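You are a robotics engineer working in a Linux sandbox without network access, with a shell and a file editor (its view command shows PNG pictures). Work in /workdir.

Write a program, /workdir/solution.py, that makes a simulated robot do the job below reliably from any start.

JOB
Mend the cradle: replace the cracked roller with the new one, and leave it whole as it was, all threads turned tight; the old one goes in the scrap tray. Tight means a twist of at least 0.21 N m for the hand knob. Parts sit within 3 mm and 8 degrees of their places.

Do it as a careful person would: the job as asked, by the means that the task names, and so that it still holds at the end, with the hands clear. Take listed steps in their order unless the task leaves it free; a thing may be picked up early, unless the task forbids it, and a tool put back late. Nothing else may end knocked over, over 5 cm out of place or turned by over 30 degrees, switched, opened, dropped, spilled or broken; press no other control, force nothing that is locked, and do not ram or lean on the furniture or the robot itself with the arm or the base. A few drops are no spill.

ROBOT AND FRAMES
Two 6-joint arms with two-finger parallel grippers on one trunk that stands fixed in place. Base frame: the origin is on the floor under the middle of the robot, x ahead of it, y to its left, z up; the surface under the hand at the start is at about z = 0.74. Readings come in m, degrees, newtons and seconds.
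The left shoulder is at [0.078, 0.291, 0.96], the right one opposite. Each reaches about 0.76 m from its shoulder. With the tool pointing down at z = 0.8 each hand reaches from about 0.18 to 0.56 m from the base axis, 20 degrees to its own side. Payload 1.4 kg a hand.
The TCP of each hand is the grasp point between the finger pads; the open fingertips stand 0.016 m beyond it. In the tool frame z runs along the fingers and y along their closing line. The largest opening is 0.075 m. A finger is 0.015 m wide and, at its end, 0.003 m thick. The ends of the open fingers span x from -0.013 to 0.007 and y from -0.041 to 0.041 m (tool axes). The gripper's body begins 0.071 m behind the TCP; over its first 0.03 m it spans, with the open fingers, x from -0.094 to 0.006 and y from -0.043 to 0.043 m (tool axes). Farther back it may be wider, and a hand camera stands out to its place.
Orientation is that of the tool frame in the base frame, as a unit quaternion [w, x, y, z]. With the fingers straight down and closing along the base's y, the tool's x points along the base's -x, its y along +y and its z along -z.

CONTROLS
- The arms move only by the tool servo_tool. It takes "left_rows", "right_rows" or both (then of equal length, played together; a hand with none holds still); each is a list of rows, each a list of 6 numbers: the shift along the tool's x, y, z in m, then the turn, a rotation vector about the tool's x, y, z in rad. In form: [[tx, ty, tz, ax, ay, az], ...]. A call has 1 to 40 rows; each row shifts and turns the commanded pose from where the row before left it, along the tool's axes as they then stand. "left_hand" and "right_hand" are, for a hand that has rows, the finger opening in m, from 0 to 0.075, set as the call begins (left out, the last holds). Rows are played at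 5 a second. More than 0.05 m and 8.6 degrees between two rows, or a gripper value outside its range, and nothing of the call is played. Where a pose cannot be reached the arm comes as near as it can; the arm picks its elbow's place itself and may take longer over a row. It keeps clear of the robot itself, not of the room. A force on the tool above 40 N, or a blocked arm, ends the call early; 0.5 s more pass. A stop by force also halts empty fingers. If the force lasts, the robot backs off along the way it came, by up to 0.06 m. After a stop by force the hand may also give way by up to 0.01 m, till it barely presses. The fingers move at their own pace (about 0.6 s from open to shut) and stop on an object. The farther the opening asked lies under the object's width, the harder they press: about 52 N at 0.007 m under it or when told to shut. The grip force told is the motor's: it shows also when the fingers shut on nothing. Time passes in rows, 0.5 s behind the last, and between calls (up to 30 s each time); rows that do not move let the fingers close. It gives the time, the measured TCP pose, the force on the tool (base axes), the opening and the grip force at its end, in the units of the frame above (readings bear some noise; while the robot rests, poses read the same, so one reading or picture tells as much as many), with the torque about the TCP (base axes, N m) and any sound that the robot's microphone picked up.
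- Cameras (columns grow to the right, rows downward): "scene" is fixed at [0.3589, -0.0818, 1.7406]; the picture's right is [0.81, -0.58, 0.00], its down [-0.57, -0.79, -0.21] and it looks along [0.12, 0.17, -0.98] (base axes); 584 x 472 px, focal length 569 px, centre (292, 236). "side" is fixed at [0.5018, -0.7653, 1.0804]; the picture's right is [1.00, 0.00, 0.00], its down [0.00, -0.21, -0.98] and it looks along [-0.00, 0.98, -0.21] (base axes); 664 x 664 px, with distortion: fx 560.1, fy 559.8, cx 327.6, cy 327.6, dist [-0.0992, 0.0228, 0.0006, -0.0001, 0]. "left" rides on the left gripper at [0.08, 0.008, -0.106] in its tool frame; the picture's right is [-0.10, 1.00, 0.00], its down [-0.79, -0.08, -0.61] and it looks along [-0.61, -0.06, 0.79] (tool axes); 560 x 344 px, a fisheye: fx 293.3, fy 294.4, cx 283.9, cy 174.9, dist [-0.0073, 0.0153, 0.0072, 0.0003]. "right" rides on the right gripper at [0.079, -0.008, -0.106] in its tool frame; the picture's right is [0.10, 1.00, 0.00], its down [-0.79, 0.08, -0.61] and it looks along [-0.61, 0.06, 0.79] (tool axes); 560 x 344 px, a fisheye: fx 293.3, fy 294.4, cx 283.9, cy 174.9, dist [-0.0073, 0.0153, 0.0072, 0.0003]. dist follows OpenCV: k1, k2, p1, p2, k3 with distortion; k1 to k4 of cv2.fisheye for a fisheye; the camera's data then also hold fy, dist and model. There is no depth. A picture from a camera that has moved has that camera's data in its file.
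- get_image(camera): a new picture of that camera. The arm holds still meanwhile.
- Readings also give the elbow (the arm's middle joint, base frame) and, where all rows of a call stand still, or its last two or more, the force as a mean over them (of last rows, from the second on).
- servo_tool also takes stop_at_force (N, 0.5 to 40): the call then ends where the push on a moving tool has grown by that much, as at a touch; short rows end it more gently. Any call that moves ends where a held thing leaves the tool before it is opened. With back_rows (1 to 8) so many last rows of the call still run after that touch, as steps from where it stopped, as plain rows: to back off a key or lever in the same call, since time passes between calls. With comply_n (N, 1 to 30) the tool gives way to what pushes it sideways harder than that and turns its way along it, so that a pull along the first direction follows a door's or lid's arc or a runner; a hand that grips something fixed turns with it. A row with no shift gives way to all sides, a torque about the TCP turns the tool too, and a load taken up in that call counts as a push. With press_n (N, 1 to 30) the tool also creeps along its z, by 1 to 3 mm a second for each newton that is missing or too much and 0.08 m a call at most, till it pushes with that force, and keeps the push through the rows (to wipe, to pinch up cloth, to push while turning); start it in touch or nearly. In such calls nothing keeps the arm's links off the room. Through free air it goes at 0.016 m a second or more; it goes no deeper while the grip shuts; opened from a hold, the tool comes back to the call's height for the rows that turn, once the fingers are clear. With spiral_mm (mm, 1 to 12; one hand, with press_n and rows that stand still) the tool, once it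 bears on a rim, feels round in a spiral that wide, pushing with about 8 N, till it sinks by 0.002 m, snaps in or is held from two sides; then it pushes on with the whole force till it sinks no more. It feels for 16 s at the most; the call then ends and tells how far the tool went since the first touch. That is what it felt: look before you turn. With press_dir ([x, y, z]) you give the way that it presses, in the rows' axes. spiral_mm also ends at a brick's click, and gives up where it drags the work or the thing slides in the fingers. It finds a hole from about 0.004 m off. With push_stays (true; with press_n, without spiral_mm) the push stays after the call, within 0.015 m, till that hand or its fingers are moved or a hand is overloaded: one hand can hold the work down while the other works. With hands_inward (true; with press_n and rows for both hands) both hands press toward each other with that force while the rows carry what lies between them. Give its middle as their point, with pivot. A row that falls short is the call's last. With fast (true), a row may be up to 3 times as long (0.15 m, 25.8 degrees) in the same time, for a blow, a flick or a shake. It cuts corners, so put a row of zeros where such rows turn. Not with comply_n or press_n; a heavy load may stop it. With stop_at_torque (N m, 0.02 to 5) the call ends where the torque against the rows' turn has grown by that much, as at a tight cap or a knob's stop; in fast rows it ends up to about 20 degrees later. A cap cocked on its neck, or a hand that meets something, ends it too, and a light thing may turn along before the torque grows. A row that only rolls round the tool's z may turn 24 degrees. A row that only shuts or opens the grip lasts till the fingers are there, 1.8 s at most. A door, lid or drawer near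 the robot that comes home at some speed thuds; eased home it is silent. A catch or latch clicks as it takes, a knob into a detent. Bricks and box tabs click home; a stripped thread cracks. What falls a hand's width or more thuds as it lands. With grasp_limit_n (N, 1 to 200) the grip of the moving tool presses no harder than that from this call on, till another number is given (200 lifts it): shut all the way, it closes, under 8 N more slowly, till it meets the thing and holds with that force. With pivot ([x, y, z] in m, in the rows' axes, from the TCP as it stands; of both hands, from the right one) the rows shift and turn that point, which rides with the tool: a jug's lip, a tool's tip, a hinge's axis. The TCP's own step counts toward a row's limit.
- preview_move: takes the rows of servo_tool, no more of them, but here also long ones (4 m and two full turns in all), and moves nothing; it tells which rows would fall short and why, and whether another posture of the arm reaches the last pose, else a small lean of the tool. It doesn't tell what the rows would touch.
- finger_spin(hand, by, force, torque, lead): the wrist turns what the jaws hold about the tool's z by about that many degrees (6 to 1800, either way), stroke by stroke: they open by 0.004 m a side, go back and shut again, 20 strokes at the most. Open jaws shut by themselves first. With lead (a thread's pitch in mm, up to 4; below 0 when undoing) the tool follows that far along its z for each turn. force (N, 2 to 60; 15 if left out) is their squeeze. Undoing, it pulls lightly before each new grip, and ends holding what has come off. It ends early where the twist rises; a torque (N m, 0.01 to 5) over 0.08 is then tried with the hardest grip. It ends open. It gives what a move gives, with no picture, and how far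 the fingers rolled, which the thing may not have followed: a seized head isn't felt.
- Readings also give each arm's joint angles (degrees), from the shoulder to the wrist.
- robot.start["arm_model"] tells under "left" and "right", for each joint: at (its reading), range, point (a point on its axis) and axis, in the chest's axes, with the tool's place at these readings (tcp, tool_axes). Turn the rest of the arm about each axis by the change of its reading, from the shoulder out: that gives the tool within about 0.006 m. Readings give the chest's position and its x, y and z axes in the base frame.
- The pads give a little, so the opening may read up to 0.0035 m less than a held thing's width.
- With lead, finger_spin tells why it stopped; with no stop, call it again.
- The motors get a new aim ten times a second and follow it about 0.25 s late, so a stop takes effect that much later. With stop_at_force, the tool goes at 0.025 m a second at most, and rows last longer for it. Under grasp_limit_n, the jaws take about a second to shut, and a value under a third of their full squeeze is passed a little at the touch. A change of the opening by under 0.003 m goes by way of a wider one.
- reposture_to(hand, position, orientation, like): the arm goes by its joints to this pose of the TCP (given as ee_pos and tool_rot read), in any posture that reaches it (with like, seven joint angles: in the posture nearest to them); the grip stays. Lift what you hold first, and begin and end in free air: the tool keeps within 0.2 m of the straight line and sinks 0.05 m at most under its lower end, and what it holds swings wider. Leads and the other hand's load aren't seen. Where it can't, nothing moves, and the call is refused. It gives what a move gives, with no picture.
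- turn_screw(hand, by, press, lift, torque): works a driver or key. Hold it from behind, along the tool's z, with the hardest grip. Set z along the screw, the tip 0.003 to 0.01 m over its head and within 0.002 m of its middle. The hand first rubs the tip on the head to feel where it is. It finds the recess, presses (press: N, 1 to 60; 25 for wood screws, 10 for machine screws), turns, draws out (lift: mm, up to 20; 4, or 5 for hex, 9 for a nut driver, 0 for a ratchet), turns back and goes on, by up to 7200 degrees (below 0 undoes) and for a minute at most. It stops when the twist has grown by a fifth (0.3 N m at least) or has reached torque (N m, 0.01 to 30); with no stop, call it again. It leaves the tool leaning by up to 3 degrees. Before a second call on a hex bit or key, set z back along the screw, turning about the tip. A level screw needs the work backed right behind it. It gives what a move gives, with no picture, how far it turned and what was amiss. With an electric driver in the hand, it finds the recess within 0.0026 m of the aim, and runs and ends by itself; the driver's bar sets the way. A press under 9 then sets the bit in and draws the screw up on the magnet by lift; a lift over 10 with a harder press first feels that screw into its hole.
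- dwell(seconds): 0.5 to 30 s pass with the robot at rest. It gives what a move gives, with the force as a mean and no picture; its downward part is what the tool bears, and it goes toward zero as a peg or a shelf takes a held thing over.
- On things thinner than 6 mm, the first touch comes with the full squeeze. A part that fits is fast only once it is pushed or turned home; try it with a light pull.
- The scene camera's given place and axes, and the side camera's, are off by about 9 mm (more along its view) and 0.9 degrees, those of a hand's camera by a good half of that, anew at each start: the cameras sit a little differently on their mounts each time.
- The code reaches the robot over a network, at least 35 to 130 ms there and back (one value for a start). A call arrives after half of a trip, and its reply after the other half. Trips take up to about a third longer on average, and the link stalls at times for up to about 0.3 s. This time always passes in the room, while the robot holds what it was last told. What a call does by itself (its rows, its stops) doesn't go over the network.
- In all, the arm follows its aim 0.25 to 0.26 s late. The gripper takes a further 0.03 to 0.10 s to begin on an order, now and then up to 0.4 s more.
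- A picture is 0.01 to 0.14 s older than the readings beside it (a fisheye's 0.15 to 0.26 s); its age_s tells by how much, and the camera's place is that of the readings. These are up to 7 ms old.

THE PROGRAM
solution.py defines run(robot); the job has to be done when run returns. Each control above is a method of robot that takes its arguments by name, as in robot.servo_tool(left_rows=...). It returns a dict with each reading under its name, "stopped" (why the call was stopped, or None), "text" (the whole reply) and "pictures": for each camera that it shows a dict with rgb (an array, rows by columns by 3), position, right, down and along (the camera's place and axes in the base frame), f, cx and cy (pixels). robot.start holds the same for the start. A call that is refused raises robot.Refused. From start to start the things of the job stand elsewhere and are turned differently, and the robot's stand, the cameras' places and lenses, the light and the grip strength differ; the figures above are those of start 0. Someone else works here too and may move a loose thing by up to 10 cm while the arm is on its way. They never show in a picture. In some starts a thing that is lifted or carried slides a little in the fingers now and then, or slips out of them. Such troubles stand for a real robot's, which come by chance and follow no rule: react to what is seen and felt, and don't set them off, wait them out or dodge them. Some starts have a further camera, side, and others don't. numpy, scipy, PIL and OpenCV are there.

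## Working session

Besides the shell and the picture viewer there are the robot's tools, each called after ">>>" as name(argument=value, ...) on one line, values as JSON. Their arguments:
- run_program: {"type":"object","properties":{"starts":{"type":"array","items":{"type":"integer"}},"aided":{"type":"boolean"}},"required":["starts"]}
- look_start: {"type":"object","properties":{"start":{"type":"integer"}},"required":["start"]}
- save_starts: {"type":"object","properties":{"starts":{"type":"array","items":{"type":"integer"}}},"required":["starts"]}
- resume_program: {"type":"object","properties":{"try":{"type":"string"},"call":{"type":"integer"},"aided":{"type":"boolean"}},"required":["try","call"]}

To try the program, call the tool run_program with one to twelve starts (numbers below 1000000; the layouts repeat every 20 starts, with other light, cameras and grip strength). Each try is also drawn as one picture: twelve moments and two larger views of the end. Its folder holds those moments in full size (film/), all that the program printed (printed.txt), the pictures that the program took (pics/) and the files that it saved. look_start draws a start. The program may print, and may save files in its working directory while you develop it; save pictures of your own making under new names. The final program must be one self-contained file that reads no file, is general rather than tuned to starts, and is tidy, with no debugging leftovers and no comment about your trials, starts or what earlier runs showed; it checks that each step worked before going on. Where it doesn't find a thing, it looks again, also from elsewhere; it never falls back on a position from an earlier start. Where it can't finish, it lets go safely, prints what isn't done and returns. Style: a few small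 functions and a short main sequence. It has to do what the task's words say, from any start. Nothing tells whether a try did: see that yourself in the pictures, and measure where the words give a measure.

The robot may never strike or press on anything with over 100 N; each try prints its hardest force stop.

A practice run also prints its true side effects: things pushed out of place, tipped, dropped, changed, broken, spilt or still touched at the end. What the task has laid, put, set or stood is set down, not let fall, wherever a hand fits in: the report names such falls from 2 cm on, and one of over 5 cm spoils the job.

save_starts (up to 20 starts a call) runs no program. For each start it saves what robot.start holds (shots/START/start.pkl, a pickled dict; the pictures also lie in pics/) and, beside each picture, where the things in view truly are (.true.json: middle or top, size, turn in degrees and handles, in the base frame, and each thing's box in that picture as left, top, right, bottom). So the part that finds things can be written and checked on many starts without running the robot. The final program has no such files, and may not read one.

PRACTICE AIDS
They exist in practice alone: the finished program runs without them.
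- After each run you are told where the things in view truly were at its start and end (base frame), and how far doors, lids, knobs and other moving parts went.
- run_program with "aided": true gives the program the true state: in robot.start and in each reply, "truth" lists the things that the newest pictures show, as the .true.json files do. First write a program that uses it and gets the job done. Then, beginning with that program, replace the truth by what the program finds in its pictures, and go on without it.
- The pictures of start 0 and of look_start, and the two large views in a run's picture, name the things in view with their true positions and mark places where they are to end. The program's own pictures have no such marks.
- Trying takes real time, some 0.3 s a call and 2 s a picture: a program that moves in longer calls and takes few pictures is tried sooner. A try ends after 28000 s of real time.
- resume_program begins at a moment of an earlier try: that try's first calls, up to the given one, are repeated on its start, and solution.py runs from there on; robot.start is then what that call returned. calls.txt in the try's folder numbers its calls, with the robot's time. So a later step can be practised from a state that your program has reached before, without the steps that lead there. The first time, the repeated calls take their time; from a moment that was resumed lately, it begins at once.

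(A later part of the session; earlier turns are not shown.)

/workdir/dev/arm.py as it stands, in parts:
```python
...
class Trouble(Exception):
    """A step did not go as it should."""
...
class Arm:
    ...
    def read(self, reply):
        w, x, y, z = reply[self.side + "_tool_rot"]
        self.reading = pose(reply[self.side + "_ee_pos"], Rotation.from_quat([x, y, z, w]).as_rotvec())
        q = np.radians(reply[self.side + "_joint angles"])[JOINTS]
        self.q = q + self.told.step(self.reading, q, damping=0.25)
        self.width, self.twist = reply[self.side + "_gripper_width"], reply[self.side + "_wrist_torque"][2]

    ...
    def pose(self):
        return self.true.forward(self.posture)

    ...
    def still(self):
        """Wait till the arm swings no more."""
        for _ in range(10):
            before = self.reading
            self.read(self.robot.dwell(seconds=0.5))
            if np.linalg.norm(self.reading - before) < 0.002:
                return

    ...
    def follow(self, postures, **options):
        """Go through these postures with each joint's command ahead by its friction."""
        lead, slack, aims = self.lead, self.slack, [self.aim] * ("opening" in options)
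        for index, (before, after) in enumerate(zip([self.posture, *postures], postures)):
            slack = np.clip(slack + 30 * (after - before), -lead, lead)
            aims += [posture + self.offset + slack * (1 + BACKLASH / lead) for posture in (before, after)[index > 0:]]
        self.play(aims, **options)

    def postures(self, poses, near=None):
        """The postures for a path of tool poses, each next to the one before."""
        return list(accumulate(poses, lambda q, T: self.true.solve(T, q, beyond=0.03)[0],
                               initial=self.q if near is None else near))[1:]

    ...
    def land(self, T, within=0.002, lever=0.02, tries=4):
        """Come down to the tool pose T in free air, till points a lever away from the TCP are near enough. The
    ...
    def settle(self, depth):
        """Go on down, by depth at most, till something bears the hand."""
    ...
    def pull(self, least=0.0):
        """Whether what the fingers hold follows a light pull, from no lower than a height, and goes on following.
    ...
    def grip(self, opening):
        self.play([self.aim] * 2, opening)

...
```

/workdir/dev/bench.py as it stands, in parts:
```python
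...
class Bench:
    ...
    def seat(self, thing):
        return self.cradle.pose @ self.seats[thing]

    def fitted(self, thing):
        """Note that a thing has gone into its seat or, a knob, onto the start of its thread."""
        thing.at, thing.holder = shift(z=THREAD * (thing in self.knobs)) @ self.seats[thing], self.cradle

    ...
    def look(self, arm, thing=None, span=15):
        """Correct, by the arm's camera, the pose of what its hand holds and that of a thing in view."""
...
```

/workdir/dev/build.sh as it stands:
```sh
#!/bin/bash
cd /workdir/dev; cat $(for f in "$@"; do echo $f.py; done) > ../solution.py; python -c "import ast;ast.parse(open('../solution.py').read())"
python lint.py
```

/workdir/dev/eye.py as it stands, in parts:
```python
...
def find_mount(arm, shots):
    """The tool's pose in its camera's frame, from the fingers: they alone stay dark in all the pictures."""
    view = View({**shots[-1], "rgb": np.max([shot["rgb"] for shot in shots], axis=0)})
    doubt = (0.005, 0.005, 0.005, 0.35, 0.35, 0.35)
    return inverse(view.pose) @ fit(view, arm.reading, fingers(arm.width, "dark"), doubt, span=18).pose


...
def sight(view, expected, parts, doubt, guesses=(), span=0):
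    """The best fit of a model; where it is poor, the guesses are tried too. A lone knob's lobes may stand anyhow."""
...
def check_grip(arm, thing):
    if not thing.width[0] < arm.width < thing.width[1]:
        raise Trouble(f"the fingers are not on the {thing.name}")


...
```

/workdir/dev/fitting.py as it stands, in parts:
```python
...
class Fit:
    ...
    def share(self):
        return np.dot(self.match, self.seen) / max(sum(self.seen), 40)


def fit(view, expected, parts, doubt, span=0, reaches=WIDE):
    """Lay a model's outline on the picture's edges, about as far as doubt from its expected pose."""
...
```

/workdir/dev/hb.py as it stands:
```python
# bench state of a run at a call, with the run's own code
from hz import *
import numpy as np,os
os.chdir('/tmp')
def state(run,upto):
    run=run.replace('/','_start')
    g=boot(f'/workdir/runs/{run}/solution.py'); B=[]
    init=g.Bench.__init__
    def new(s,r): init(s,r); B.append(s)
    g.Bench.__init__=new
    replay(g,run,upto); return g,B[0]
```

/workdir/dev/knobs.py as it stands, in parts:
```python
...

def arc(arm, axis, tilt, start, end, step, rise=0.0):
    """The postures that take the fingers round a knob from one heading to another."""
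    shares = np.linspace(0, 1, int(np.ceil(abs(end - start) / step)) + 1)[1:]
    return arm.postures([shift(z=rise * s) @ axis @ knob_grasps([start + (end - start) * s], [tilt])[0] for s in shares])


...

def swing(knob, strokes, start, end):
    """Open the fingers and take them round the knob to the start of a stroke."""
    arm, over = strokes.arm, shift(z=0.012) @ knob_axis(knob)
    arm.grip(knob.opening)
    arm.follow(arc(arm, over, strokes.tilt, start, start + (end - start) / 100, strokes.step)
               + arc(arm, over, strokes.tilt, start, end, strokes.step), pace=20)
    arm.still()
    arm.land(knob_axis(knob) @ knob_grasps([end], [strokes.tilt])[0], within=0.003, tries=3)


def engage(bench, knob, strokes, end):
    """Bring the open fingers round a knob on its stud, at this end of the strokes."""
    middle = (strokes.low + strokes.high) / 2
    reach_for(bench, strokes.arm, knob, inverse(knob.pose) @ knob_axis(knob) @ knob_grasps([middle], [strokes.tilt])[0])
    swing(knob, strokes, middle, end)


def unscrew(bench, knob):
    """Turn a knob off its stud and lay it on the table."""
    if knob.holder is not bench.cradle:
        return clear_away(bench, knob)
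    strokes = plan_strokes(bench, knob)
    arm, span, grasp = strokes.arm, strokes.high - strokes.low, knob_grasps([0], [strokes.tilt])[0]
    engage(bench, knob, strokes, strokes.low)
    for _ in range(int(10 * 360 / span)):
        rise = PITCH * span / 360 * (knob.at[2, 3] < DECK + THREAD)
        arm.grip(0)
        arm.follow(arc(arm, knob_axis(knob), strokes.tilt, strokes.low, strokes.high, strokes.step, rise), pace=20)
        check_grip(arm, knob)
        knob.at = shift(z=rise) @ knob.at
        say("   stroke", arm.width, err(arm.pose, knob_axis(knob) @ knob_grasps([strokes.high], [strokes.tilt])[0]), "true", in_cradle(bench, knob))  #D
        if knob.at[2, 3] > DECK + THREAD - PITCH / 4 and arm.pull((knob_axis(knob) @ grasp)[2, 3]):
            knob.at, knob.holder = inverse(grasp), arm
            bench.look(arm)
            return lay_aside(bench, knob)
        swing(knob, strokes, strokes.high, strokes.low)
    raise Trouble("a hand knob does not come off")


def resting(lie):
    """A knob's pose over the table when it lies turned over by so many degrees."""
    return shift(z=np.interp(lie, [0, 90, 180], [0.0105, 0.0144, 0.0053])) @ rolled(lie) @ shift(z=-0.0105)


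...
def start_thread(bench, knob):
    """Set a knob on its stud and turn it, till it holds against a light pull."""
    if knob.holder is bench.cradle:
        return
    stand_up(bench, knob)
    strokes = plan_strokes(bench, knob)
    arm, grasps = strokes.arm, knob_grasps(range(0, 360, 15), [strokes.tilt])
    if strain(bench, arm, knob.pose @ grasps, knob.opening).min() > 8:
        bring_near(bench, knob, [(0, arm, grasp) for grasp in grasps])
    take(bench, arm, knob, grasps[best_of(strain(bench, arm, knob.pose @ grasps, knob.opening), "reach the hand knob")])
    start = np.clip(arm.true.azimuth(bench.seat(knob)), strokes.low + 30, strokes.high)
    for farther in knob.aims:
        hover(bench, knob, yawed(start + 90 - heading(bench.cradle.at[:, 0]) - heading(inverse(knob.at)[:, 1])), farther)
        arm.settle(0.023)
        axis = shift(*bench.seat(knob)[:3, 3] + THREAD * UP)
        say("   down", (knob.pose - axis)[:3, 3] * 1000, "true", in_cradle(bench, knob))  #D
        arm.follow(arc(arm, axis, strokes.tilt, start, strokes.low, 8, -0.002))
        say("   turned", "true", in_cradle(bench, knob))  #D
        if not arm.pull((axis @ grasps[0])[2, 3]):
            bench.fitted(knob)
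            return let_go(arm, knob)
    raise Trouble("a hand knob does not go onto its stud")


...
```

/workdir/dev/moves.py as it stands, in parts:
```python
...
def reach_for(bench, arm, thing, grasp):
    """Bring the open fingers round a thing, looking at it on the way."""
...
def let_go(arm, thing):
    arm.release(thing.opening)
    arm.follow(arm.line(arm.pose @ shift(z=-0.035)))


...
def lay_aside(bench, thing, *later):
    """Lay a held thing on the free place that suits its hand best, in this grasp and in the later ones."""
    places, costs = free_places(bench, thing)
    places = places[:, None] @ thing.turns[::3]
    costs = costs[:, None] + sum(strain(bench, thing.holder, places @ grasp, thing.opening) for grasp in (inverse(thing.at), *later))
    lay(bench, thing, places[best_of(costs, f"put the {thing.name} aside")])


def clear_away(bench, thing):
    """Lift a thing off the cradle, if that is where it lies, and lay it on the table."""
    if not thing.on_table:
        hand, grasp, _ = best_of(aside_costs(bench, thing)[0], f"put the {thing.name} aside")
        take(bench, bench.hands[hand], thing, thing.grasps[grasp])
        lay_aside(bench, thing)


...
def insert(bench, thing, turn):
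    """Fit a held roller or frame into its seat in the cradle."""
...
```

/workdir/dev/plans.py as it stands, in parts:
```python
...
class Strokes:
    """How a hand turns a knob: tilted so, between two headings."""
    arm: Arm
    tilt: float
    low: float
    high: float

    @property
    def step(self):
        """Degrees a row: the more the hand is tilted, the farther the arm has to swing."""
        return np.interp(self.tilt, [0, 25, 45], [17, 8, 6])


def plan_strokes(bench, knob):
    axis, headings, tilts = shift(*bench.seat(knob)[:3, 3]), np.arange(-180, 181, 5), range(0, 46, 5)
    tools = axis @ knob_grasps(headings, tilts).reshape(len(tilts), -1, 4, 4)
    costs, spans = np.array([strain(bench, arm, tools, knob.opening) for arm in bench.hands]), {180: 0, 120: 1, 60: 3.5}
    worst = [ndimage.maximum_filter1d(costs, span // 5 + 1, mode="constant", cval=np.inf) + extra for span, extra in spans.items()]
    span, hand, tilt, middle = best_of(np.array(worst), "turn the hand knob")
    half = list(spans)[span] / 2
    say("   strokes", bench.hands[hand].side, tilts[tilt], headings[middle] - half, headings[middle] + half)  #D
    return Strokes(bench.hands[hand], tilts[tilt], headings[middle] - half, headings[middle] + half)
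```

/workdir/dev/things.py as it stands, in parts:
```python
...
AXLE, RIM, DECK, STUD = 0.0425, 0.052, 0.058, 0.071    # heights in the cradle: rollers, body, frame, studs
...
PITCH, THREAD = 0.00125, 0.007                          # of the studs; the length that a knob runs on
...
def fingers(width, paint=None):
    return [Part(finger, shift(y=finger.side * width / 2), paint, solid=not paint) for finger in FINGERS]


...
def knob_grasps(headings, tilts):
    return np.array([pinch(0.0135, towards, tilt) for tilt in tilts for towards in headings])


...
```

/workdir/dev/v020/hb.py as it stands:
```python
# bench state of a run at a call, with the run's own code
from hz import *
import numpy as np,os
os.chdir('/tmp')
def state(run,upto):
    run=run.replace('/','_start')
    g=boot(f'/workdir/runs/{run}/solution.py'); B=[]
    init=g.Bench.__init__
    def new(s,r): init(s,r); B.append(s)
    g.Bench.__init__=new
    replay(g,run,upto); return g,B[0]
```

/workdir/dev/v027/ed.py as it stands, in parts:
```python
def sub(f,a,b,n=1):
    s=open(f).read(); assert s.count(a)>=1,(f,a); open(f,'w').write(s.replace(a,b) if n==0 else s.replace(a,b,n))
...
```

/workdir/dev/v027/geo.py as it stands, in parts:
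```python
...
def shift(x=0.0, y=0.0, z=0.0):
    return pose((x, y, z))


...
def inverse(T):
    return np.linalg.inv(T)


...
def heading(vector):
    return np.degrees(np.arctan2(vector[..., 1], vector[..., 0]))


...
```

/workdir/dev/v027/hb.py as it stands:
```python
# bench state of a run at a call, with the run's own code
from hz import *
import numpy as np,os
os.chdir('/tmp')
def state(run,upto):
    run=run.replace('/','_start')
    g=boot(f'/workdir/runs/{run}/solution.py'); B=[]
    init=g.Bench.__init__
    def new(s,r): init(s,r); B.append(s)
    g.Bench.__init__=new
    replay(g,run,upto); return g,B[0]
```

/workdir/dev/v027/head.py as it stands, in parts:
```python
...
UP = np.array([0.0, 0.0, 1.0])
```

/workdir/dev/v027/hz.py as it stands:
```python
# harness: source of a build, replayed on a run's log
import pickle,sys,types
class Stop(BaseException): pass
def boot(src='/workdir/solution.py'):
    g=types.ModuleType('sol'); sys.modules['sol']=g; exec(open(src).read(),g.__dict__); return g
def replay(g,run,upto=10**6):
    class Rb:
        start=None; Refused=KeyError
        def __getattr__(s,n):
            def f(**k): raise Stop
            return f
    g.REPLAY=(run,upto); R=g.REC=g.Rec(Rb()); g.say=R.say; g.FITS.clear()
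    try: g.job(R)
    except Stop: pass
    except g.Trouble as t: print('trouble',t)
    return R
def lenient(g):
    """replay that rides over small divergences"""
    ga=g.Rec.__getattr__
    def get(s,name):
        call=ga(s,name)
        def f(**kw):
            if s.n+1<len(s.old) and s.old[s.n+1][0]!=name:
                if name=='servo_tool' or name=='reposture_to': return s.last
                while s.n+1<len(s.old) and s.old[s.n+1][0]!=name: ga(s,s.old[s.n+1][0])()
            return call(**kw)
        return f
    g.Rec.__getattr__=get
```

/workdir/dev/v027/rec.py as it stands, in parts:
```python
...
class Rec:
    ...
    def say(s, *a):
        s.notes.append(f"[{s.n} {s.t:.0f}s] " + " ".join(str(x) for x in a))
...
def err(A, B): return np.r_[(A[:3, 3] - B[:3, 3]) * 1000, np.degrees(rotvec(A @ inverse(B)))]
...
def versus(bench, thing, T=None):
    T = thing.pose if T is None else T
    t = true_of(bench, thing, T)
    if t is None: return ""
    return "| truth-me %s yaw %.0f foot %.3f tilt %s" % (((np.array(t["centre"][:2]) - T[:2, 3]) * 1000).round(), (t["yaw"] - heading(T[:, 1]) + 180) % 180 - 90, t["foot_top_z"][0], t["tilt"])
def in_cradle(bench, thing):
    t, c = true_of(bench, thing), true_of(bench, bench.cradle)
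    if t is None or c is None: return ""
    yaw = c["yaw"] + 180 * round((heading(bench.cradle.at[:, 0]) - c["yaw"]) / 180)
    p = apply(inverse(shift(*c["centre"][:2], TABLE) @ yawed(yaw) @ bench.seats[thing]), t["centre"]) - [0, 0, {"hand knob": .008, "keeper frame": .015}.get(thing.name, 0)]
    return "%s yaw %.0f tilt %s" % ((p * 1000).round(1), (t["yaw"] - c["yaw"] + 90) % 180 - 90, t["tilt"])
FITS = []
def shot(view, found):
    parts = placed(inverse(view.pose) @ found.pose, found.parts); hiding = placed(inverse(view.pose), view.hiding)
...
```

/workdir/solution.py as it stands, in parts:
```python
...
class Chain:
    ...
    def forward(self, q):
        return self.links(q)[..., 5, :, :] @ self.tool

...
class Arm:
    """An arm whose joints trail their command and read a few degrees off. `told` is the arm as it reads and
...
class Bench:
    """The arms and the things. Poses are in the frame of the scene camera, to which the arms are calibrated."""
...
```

```bash
cd /workdir/dev && mkdir -p v029 && cp head.py geo.py chain.py arm.py shapes.py fitting.py things.py top.py eye.py bench.py plans.py moves.py knobs.py job.py rec.py v029/ && cat ed.py mk.sh build.sh head.py geo.py top.py && cat > /tmp/e.py <<'E'
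import sys; sys.path.insert(0,'/workdir/dev')
from ed import *
sub('eye.py','''    doubt = (0.005, 0.005, 0.005, 0.35, 0.35, 0.35)
    return inverse(view.pose) @ fit(view, arm.reading, fingers(arm.width, "dark"), doubt, span=18).pose
''','''    guesses = [shift(*axis) for axis in 0.01 * np.r_[np.eye(3), -np.eye(3)]]
    found = sight(view, arm.reading, fingers(arm.width, "dark"), (0.005, 0.005, 0.005, 0.35, 0.35, 0.35), guesses, span=18)
    if found.share() < 0.7:
        raise Trouble(f"the {arm.side} hand's camera does not show its fingers clearly")
    return inverse(view.pose) @ found.pose
''')
sub('plans.py','''    """How a hand turns a knob: tilted so, between two headings."""
    arm: Arm
    tilt: float
    low: float
    high: float
''','''    """How a hand turns a knob: tilted so, between two headings, and so much higher than it usually grips."""
    arm: Arm
    tilt: float
    low: float
    high: float
    lift: float = 0.0
''')
sub('plans.py','''        return np.interp(self.tilt, [0, 25, 45], [17, 8, 6])
''','''        return np.interp(self.tilt, [0, 25, 45], [17, 8, 6])

    def tool(self, knob, towards):
        """The tool pose at a heading, for a knob at this pose."""
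        return shift(*knob[:3, 3] + self.lift * UP) @ knob_grasps([towards], [self.tilt])[0]

    def arc(self, knob, start, end, step, rise=0.0):
        """The postures that take the fingers round a knob at this pose from one heading to another."""
        shares = np.linspace(0, 1, int(np.ceil(abs(end - start) / step)) + 1)[1:]
        return self.arm.postures([shift(z=rise * s) @ self.tool(knob, start + (end - start) * s) for s in shares])
''')
s=open('/workdir/dev/knobs.py').read()
a=s.index('def arc(arm'); b=s.index('def resting')
s=s[:a]+'''def swing(knob, strokes, start, end):
    """Open the fingers and take them round the knob to the start of a stroke."""
    arm, over = strokes.arm, shift(z=0.012) @ knob.pose
    arm.grip(knob.opening)
    arm.follow(strokes.arc(over, start, start + (end - start) / 100, strokes.step)
               + strokes.arc(over, start, end, strokes.step), pace=20)
    arm.still()
    arm.land(strokes.tool(knob.pose, end), within=0.003, tries=3)


def engage(bench, knob, strokes, end):
    """Bring the open fingers round a knob on its stud, at this end of the strokes."""
    middle = (strokes.low + strokes.high) / 2
    reach_for(bench, strokes.arm, knob, inverse(knob.pose) @ strokes.tool(knob.pose, middle))
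    swing(knob, strokes, middle, end)


def unscrew(bench, knob):
    """Turn a knob off its stud and lay it on the table."""
    if knob.holder is not bench.cradle:
        return clear_away(bench, knob)
    strokes = plan_strokes(bench, knob)
    arm, span = strokes.arm, strokes.high - strokes.low
    engage(bench, knob, strokes, strokes.low)
    for _ in range(int(10 * 360 / span)):
        rise = PITCH * span / 360 * (knob.at[2, 3] < DECK + THREAD)
        arm.grip(0)
        arm.follow(strokes.arc(knob.pose, strokes.low, strokes.high, strokes.step, rise), pace=20)
        check_grip(arm, knob)
        knob.at = shift(z=rise) @ knob.at
        say("   stroke", arm.width, err(arm.pose, strokes.tool(knob.pose, strokes.high)), "true", in_cradle(bench, knob))  #D
        if knob.at[2, 3] > DECK + THREAD - PITCH / 4 and arm.pull(strokes.tool(knob.pose, 0)[2, 3]):
            knob.at, knob.holder = inverse(strokes.tool(np.eye(4), 0)), arm
            bench.look(arm)
            return lay_aside(bench, knob)
        swing(knob, strokes, strokes.high, strokes.low)
    raise Trouble("a hand knob does not come off")


'''+s[b:]
a=s.index('        axis = shift(*bench.seat(knob)[:3, 3] + THREAD * UP)')
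s=s[:a]+'''        top = shift(z=THREAD) @ bench.seat(knob)
        say("   down", (knob.pose - top)[:3, 3] * 1000, "true", in_cradle(bench, knob))  #D
        if knob.pose[2, 3] > top[2, 3] + 0.003:    # it stands on the stud's tip, and may drop as it turns to and fro
            arm.follow(strokes.arc(top, start, strokes.low, 8) + strokes.arc(top, strokes.low, start, 8))
            arm.settle(0.008)
            say("   fro", (knob.pose - top)[:3, 3] * 1000, "true", in_cradle(bench, knob))  #D
        arm.follow(strokes.arc(top, start, strokes.low, 8, -0.002))
        say("   turned", "true", in_cradle(bench, knob))  #D
        if not arm.pull(strokes.tool(top, 0)[2, 3]):
            bench.fitted(knob)
            return let_go(arm, knob)
    raise Trouble("a hand knob does not go onto its stud")


def screw_down(knob, strokes, twists):
    """Turn a knob in long strokes, near its seat in short steps, and in very short ones at first and once the twist
    grows, till that is well past what the job asks for. Returns the heading at which it ends."""
    arm, now, turned, wary = strokes.arm, strokes.high, 0, 4
    while turned < 9 * 360:
        if now < strokes.low + 3:
            swing(knob, strokes, now, strokes.high)
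            now = strokes.high
        if arm.opening:
            arm.grip(0)
        step = min(4 if wary > 0 else 60 if knob.at[2, 3] > DECK + PITCH else 18, now - strokes.low)
        arm.follow(strokes.arc(knob.pose, now, now - step, 8, -PITCH * step / 360))
        check_grip(arm, knob)
        now, turned, knob.at = now - step, turned + step, shift(z=max(-PITCH * step / 360, DECK - knob.at[2, 3])) @ knob.at
        twists.append(arm.twist)
        wary = 4 if arm.twist > np.median(twists) + 0.1 else wary - 1
        say("   stroke %.0f now %.0f lag %.1f twist %.2f" % (step, now, (heading(arm.pose[:, 1]) - now) % 180 - 90, arm.twist), arm.width, "true", in_cradle(BENCH[0], knob), versus(BENCH[0], BENCH[0].cradle))  #D
        if arm.twist > np.median(twists) + 0.33:
            say("   tight", turned, np.array(twists[-12:]), np.median(twists), "true", in_cradle(BENCH[0], knob))  #D
            return now
    raise Trouble("a hand knob does not get tight")


def tighten(bench, knob):
    """Turn a knob tight. Fingertips that rub on the frame feel the same, so it is tried again in a higher grip."""
    start_thread(bench, knob)
    BENCH[:] = [bench]  #D
    strokes, twists = plan_strokes(bench, knob), [0.07] * 15    # the wrist's own friction, till that has been felt
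    engage(bench, knob, strokes, strokes.high)
    now = screw_down(knob, strokes, twists)
    strokes.lift = 0.0025
    swing(knob, strokes, now, strokes.high)
    screw_down(knob, strokes, twists)
    if knob.at[2, 3] > DECK + 2 * PITCH:
        raise Trouble("a hand knob jams on its stud")
    let_go(strokes.arm, knob)
'''
open('/workdir/dev/knobs.py','w').write(s)
sub('rec.py','FITS = []\n','FITS = []; BENCH = []\n')
E
python /tmp/e.py && ./mk.sh && python lint.py u; grep -n "knob_axis" *.py | grep -v "^ex\|^v0"
```

```text
def sub(f,a,b,n=1):
    s=open(f).read(); assert s.count(a)>=1,(f,a); open(f,'w').write(s.replace(a,b) if n==0 else s.replace(a,b,n))
def cut(f,a,b,new):
    s=open(f).read(); i=s.index(a); j=s.index(b,i+1) if b else len(s); open(f,'w').write(s[:i]+new+s[j:])
./build.sh head geo chain arm shapes fitting things top eye bench plans moves knobs job rec
#!/bin/bash
cd /workdir/dev; cat $(for f in "$@"; do echo $f.py; done) > ../solution.py; python -c "import ast;ast.parse(open('../solution.py').read())"
python lint.py
from contextlib import suppress
from dataclasses import dataclass, replace
from itertools import accumulate, combinations, product

import cv2
import numpy as np
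from scipy import ndimage, optimize
from scipy.spatial.transform import Rotation

UP = np.array([0.0, 0.0, 1.0])

# ------------------------------------------------------------------ poses

def pose(xyz=(0, 0, 0), turn=(0, 0, 0)):
    """4x4 pose from a place and a rotation vector."""
    T = np.eye(4)
    T[:3, :3] = cv2.Rodrigues(np.array(turn, float))[0]
    T[:3, 3] = xyz
    return T


def shift(x=0.0, y=0.0, z=0.0):
    return pose((x, y, z))


def yawed(degrees):
    return pose(turn=(0, 0, np.radians(degrees)))


def pointing(towards, tilt=0.0, lean=0.0):
    """A tool that points down, tilted about its closing line towards a heading and leant sideways (degrees)."""
    return yawed(towards) @ pose(turn=np.radians([lean, -tilt, 0])) @ np.diag([-1.0, 1, -1, 1])


def inverse(T):
    return np.linalg.inv(T)


def rotvec(T):
    return Rotation.from_matrix(T[..., :3, :3].reshape(-1, 3, 3)).as_rotvec().reshape(T.shape[:-2] + (3,))


def apply(T, points):
    return np.asarray(points) @ np.swapaxes(T[..., :3, :3], -1, -2) + (T[:3, 3] if T.ndim == 2 else T[..., None, :3, 3])


def heading(vector):
    return np.degrees(np.arctan2(vector[..., 1], vector[..., 0]))


def unit(v):
    return v / np.maximum(np.linalg.norm(v, axis=-1, keepdims=True), 1e-12)


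def upright(T, z):
    """T stood level at the height z."""
    return shift(*T[:2, 3], z) @ yawed(heading(T[:, 1]) - 90)


# ------------------------------------------------------------------ the table from above

CELL, CORNER = 0.004, np.array([0.0, -1.0])
GRID = np.dstack([*(np.mgrid[:260, :450] * CELL + CORNER[:, None, None]), np.zeros((260, 450))])


def cells(points):
    index = np.round((points[..., :2] - CORNER) / CELL).astype(int).clip(0, np.array(GRID.shape[:2]) - 1)
    return index[..., 0], index[..., 1]


def from_above(view, image, z):
    """An image of the view laid on the grid at the height z; NaN outside the picture and where it is hidden."""
    laid = view.sample(image.astype(np.float32), apply(inverse(view.pose), GRID + z * UP))
    for part in view.hiding:
        seen, back = ~np.isnan(laid), inverse(part.at)
        hidden = hides(part.shape, apply(back, GRID[seen] + z * UP), (back @ view.pose)[:3, 3])
        laid[seen] = np.where(hidden, np.nan, laid[seen])
    return laid


def grown(mask, radius):
    return ndimage.distance_transform_edt(~mask) * CELL <= radius if mask.any() else mask


def around(T, radius):
    return np.linalg.norm((GRID - T[:3, 3])[..., :2], axis=2) < radius


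def under(parts, points=GRID):
    """Which of the points lie under the boxes of upright parts."""
    local = [(apply(inverse(part.at), points)[..., :2], part.shape.box[:, :2]) for part in parts]
    return sum((((xy >= box[0]) & (xy <= box[1])).all(-1) for xy, box in local), np.zeros(points.shape[:-1], bool))


def template(parts, paint, patch):
    """The cells that parts fill with this paint, counted against those next to them. "any" is their edge."""
    inside = np.any([under([part], patch) & part.shape.holds(apply(inverse(part.at), patch) * [1, 1, 0])
                     for part in parts if part.paint == paint], axis=0)
    if paint == "any":
        inside = grown(inside, CELL) & grown(~inside, CELL)
    fringe = grown(inside, 0.012) & ~inside
    return inside / inside.sum() - fringe / fringe.sum()


def search(maps, parts, headings, allowed):
    """For each heading, the allowed place where parts best match the maps of their paints: (score, pose), best first."""
    reach = int(np.hypot(*corners(parts)[:, :2].T).max() / CELL) + 5
    patch, found = np.dstack([*np.mgrid[-reach:reach + 1, -reach:reach + 1] * CELL, np.zeros((2 * reach + 1,) * 2)]), []
    for angle in headings:
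        score = allowed * np.mean([cv2.filter2D(image, -1, template(placed(yawed(angle), parts), paint, patch))
                                   for paint, image in maps.items()], axis=0)
        index = np.unravel_index(np.argmax(score), score.shape)
        found.append((score[index], shift(*GRID[index] + TABLE * UP) @ yawed(angle)))
    return sorted(found, key=lambda match: -match[0])


def spot(view, parts, headings, allowed=True, unknown=True):
    """Search a picture for a model that stands on the table, by its colours if it has any."""
    marks = [part for part in parts if part.paint in ("green", "brown", "red")] or parts[:1]
    z = TABLE + marks[0].at[2, 3] + marks[0].shape.box[:, 2].mean()
    maps = {paint: np.nan_to_num(from_above(view, view.mask(paint), z), nan=0.3) * unknown
            for paint in {part.paint for part in marks}}
    return search(maps, marks, headings, allowed)


def bare_table(view, table):
    """The cells of the plain surface that these cells of the table are part of."""
    shade = from_above(view, view.channels["light"], TABLE)
    table = table & ~np.isnan(shade)
    if not table.any():
        return table
    plain = (from_above(view, view.mask("any"), TABLE) < 0.5) & (shade > 0.55 * np.percentile(shade[table], 70))
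    labels = ndimage.label(~grown(~plain, 0.012))[0]
    touching = np.bincount(labels[table], minlength=labels.max() + 1) > 30
    return grown(touching[labels] & (labels > 0), 0.012)


def find_leaflet(view, bare, known):
    """The leaning leaflet as an obstacle: it begins where the bare table ends in front of its green pictures."""
    green = np.where(known, np.nan, from_above(view, view.mask("green"), TABLE + 0.072))
    pictures = ndimage.binary_opening(green > 0.5)
    if not pictures.any():
        return []
    covered = np.where(np.isnan(from_above(view, view.mask("green"), TABLE)) | known, 0.5, ~bare)
    parts = [Part(Prism([rectangle(0.21, 0.04)], 0, 1), shift(y=0.04), "print")] + [
        Part(Prism([rectangle(0.035, 0.03)], 0, 1), shift(x, 0.036), "green") for x in (0, 0.135)]
    foot = search({"print": covered, "green": np.nan_to_num(green, nan=0.1)}, parts,
                  heading(GRID[pictures].mean(0)) + np.arange(-150, -29, 3), grown(pictures, 0.2))[0][1]
    return [Part(CARD, foot @ pose(turn=(np.radians(65), 0, 0)))]
unused ['glob', 'os', 'run']
```

```bash
cd /workdir/dev && cat > n6.py <<'E'
# smoke test of the knob code on a replayed state, with an ideal arm
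from hb import *
import types,sys
old,b=state('029/106',int(sys.argv[1]))
g=boot('/workdir/solution.py'); g.say=lambda *a:print(*a) if 'land' not in a[0] else 0; g.REC=old.REC
for n in ('Arm','Chain','Bench','Thing'):
    pass
for arm in b.arms: arm.__class__=g.Arm
b.__class__=g.Bench
g.Trouble=old.Trouble
tw=[0]
def play(s,aims,opening=None,pace=8,**k):
    s.aim=np.array(aims[-1]); s.q=s.aim-s.offset; s.reading=s.told.forward(s.q); s.parked=False
    if opening is not None: s.opening=opening; s.width=opening or .03
    s.twist=.07 if b.knobs[0].at[2,3]>g.DECK+1e-6 else .45
g.Arm.play=play; g.Arm.still=lambda s:0; g.Arm.command=lambda s,a:0; g.Bench.look=lambda *a,**k:0
g.Arm.land=lambda s,T,*a,**k:play(s,s.postures([T])+s.offset)
g.Arm.pull=lambda s,*a:False
g.in_cradle=g.versus=lambda *a:''
g.LOBES=old.LOBES
g.tighten(b,b.knobs[0])
E
grep -n "STEP start_thread" /workdir/runs/029_start106/notes.txt; python n6.py $(grep "STEP start_thread" /workdir/runs/029_start106/notes.txt | tail -1 | sed -e 's/^\[//' -e 's/ .*//') 2>&1 | cut -c1-120 | (head -16; echo ...; tail -12)
```

```text
247:[518 814s] STEP start_thread
284:[562 879s] STEP start_thread
Trouble: the fingers are not on the keeper frame
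Traceback (most recent call last):
  File "/workdir/dev/n6.py", line 4, in <module>
    old,b=state('029/106',int(sys.argv[1]))
          ~~~~~^^^^^^^^^^^^^^^^^^^^^^^^^^^^
  File "/workdir/dev/hb.py", line 11, in state
    replay(g,run,upto); return g,B[0]
    ~~~~~~^^^^^^^^^^^^
  File "/workdir/dev/hz.py", line 13, in replay
    try: g.job(R)
         ~~~~~^^^
  File "<string>", line 1755, in job
  File "<string>", line 1712, in attempt
  File "<string>", line 1690, in free_hand
  File "<string>", line 219, in hold
  File "<string>", line 214, in command
...
```

```bash
cd /workdir/dev && sed -i "s#'029/106',int(sys.argv\[1\])#sys.argv[2],int(sys.argv[1])#" n6.py && for r in 107 119; do python n6.py $(grep "STEP start_thread" /workdir/runs/029_start$r/notes.txt | tail -1 | sed -e 's/^\[//' -e 's/ .*//') 029/$r > /tmp/o.txt 2>&1;  cut -c1-120 /tmp/o.txt | head -14; echo ...; tail -8 /tmp/o.txt | cut -c1-150; done
```

```text
Traceback (most recent call last):
  File "/workdir/dev/n6.py", line 4, in <module>
    old,b=state(sys.argv[2],int(sys.argv[1]))
          ~~~~~^^^^^^^^^^^^^^^^^^^^^^^^^^^^^^
  File "/workdir/dev/hb.py", line 11, in state
    replay(g,run,upto); return g,B[0]
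    ~~~~~~^^^^^^^^^^^^
  File "/workdir/dev/hz.py", line 13, in replay
    try: g.job(R)
         ~~~~~^^^
  File "<string>", line 1755, in job
  File "<string>", line 1714, in attempt
  File "<string>", line 1490, in unscrew
  File "<string>", line 1370, in lay_aside
...
  File "<string>", line 1370, in lay_aside
  File "<string>", line 1362, in lay
  File "<string>", line 1345, in set_down
  File "<string>", line 257, in land
  File "<string>", line 227, in follow
  File "<string>", line 191, in play
  File "<string>", line 1779, in call
AssertionError: replay differs at 337: dwell servo_tool
Traceback (most recent call last):
  File "/workdir/dev/n6.py", line 4, in <module>
    old,b=state(sys.argv[2],int(sys.argv[1]))
          ~~~~~^^^^^^^^^^^^^^^^^^^^^^^^^^^^^^
  File "/workdir/dev/hb.py", line 11, in state
    replay(g,run,upto); return g,B[0]
    ~~~~~~^^^^^^^^^^^^
  File "/workdir/dev/hz.py", line 13, in replay
    try: g.job(R)
         ~~~~~^^^
  File "<string>", line 1755, in job
  File "<string>", line 1714, in attempt
  File "<string>", line 1674, in put_back
  File "<string>", line 1438, in insert
...
  File "<string>", line 1674, in put_back
  File "<string>", line 1438, in insert
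  File "<string>", line 1415, in hover
  File "<string>", line 257, in land
  File "<string>", line 227, in follow
  File "<string>", line 191, in play
  File "<string>", line 1779, in call
AssertionError: replay differs at 518: dwell servo_tool
```

```bash
cd /workdir/dev && sed -i '$d' n6.py && cat >> n6.py <<'E'
k=b.knobs[0]
g.Arm.pull=lambda s,*a:True
g.lay_aside=lambda *a:print('aside',np.round(k.at[:3,3],4))
g.unscrew(b,k)
k.at,k.holder=g.shift(.35,-.1,.74),None
g.stand_up=lambda *a:0
g.Arm.pull=lambda s,*a:False
g.Arm.settle=lambda s,d:0
g.tighten(b,k)
E
python n6.py 60 029/107 > /tmp/o.txt 2>&1;  cut -c1-110 /tmp/o.txt | grep -v travel | awk 'NR<5 || /aside|take|down|fro|turned|above|tight|Error|File/'; echo ...; tail -8 /tmp/o.txt | cut -c1-150
```

```text
   plan turn the hand knob 0.2
   strokes right 5 -125.0 55.0
   stroke 0.03 [-4.22  9.89  8.72  1.33  0.3   1.72] true 
   stroke 0.03 [-4.23  9.9   8.72  1.33  0.3   1.72] true 
aside [0.   0.   0.02]
take hand knob right [-1.69  0.   21.38] tool z [ 0.09  0.   -1.  ] 
   above [-1.22  0.45 18.   -0.   -0.    0.  ] true 
   down [-1.22  0.45 11.  ] true 
   fro [-2.56  9.52 -9.42] true 
   turned true 
   tight 2034.0 [0.07 0.07 0.07 0.07 0.07 0.07 0.07 0.07 0.07 0.07 0.07 0.45] 0.07 true 
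   tight 4 [0.07 0.07 0.07 0.07 0.07 0.07 0.07 0.07 0.07 0.07 0.45 0.45] 0.07 true 
...
   stroke 18 now -107 lag -1.7 twist 0.07 0.03 true  
   stroke 18 now -125 lag -0.5 twist 0.07 0.03 true  
   stroke 18 now 37 lag -1.8 twist 0.07 0.03 true  
   stroke 18 now 19 lag -1.8 twist 0.07 0.03 true  
   stroke 18 now 1 lag -1.8 twist 0.45 0.03 true  
   tight 2034.0 [0.07 0.07 0.07 0.07 0.07 0.07 0.07 0.07 0.07 0.07 0.07 0.45] 0.07 true 
   stroke 4 now 51 lag -1.7 twist 0.45 0.03 true  
   tight 4 [0.07 0.07 0.07 0.07 0.07 0.07 0.07 0.07 0.07 0.07 0.45 0.45] 0.07 true 
```

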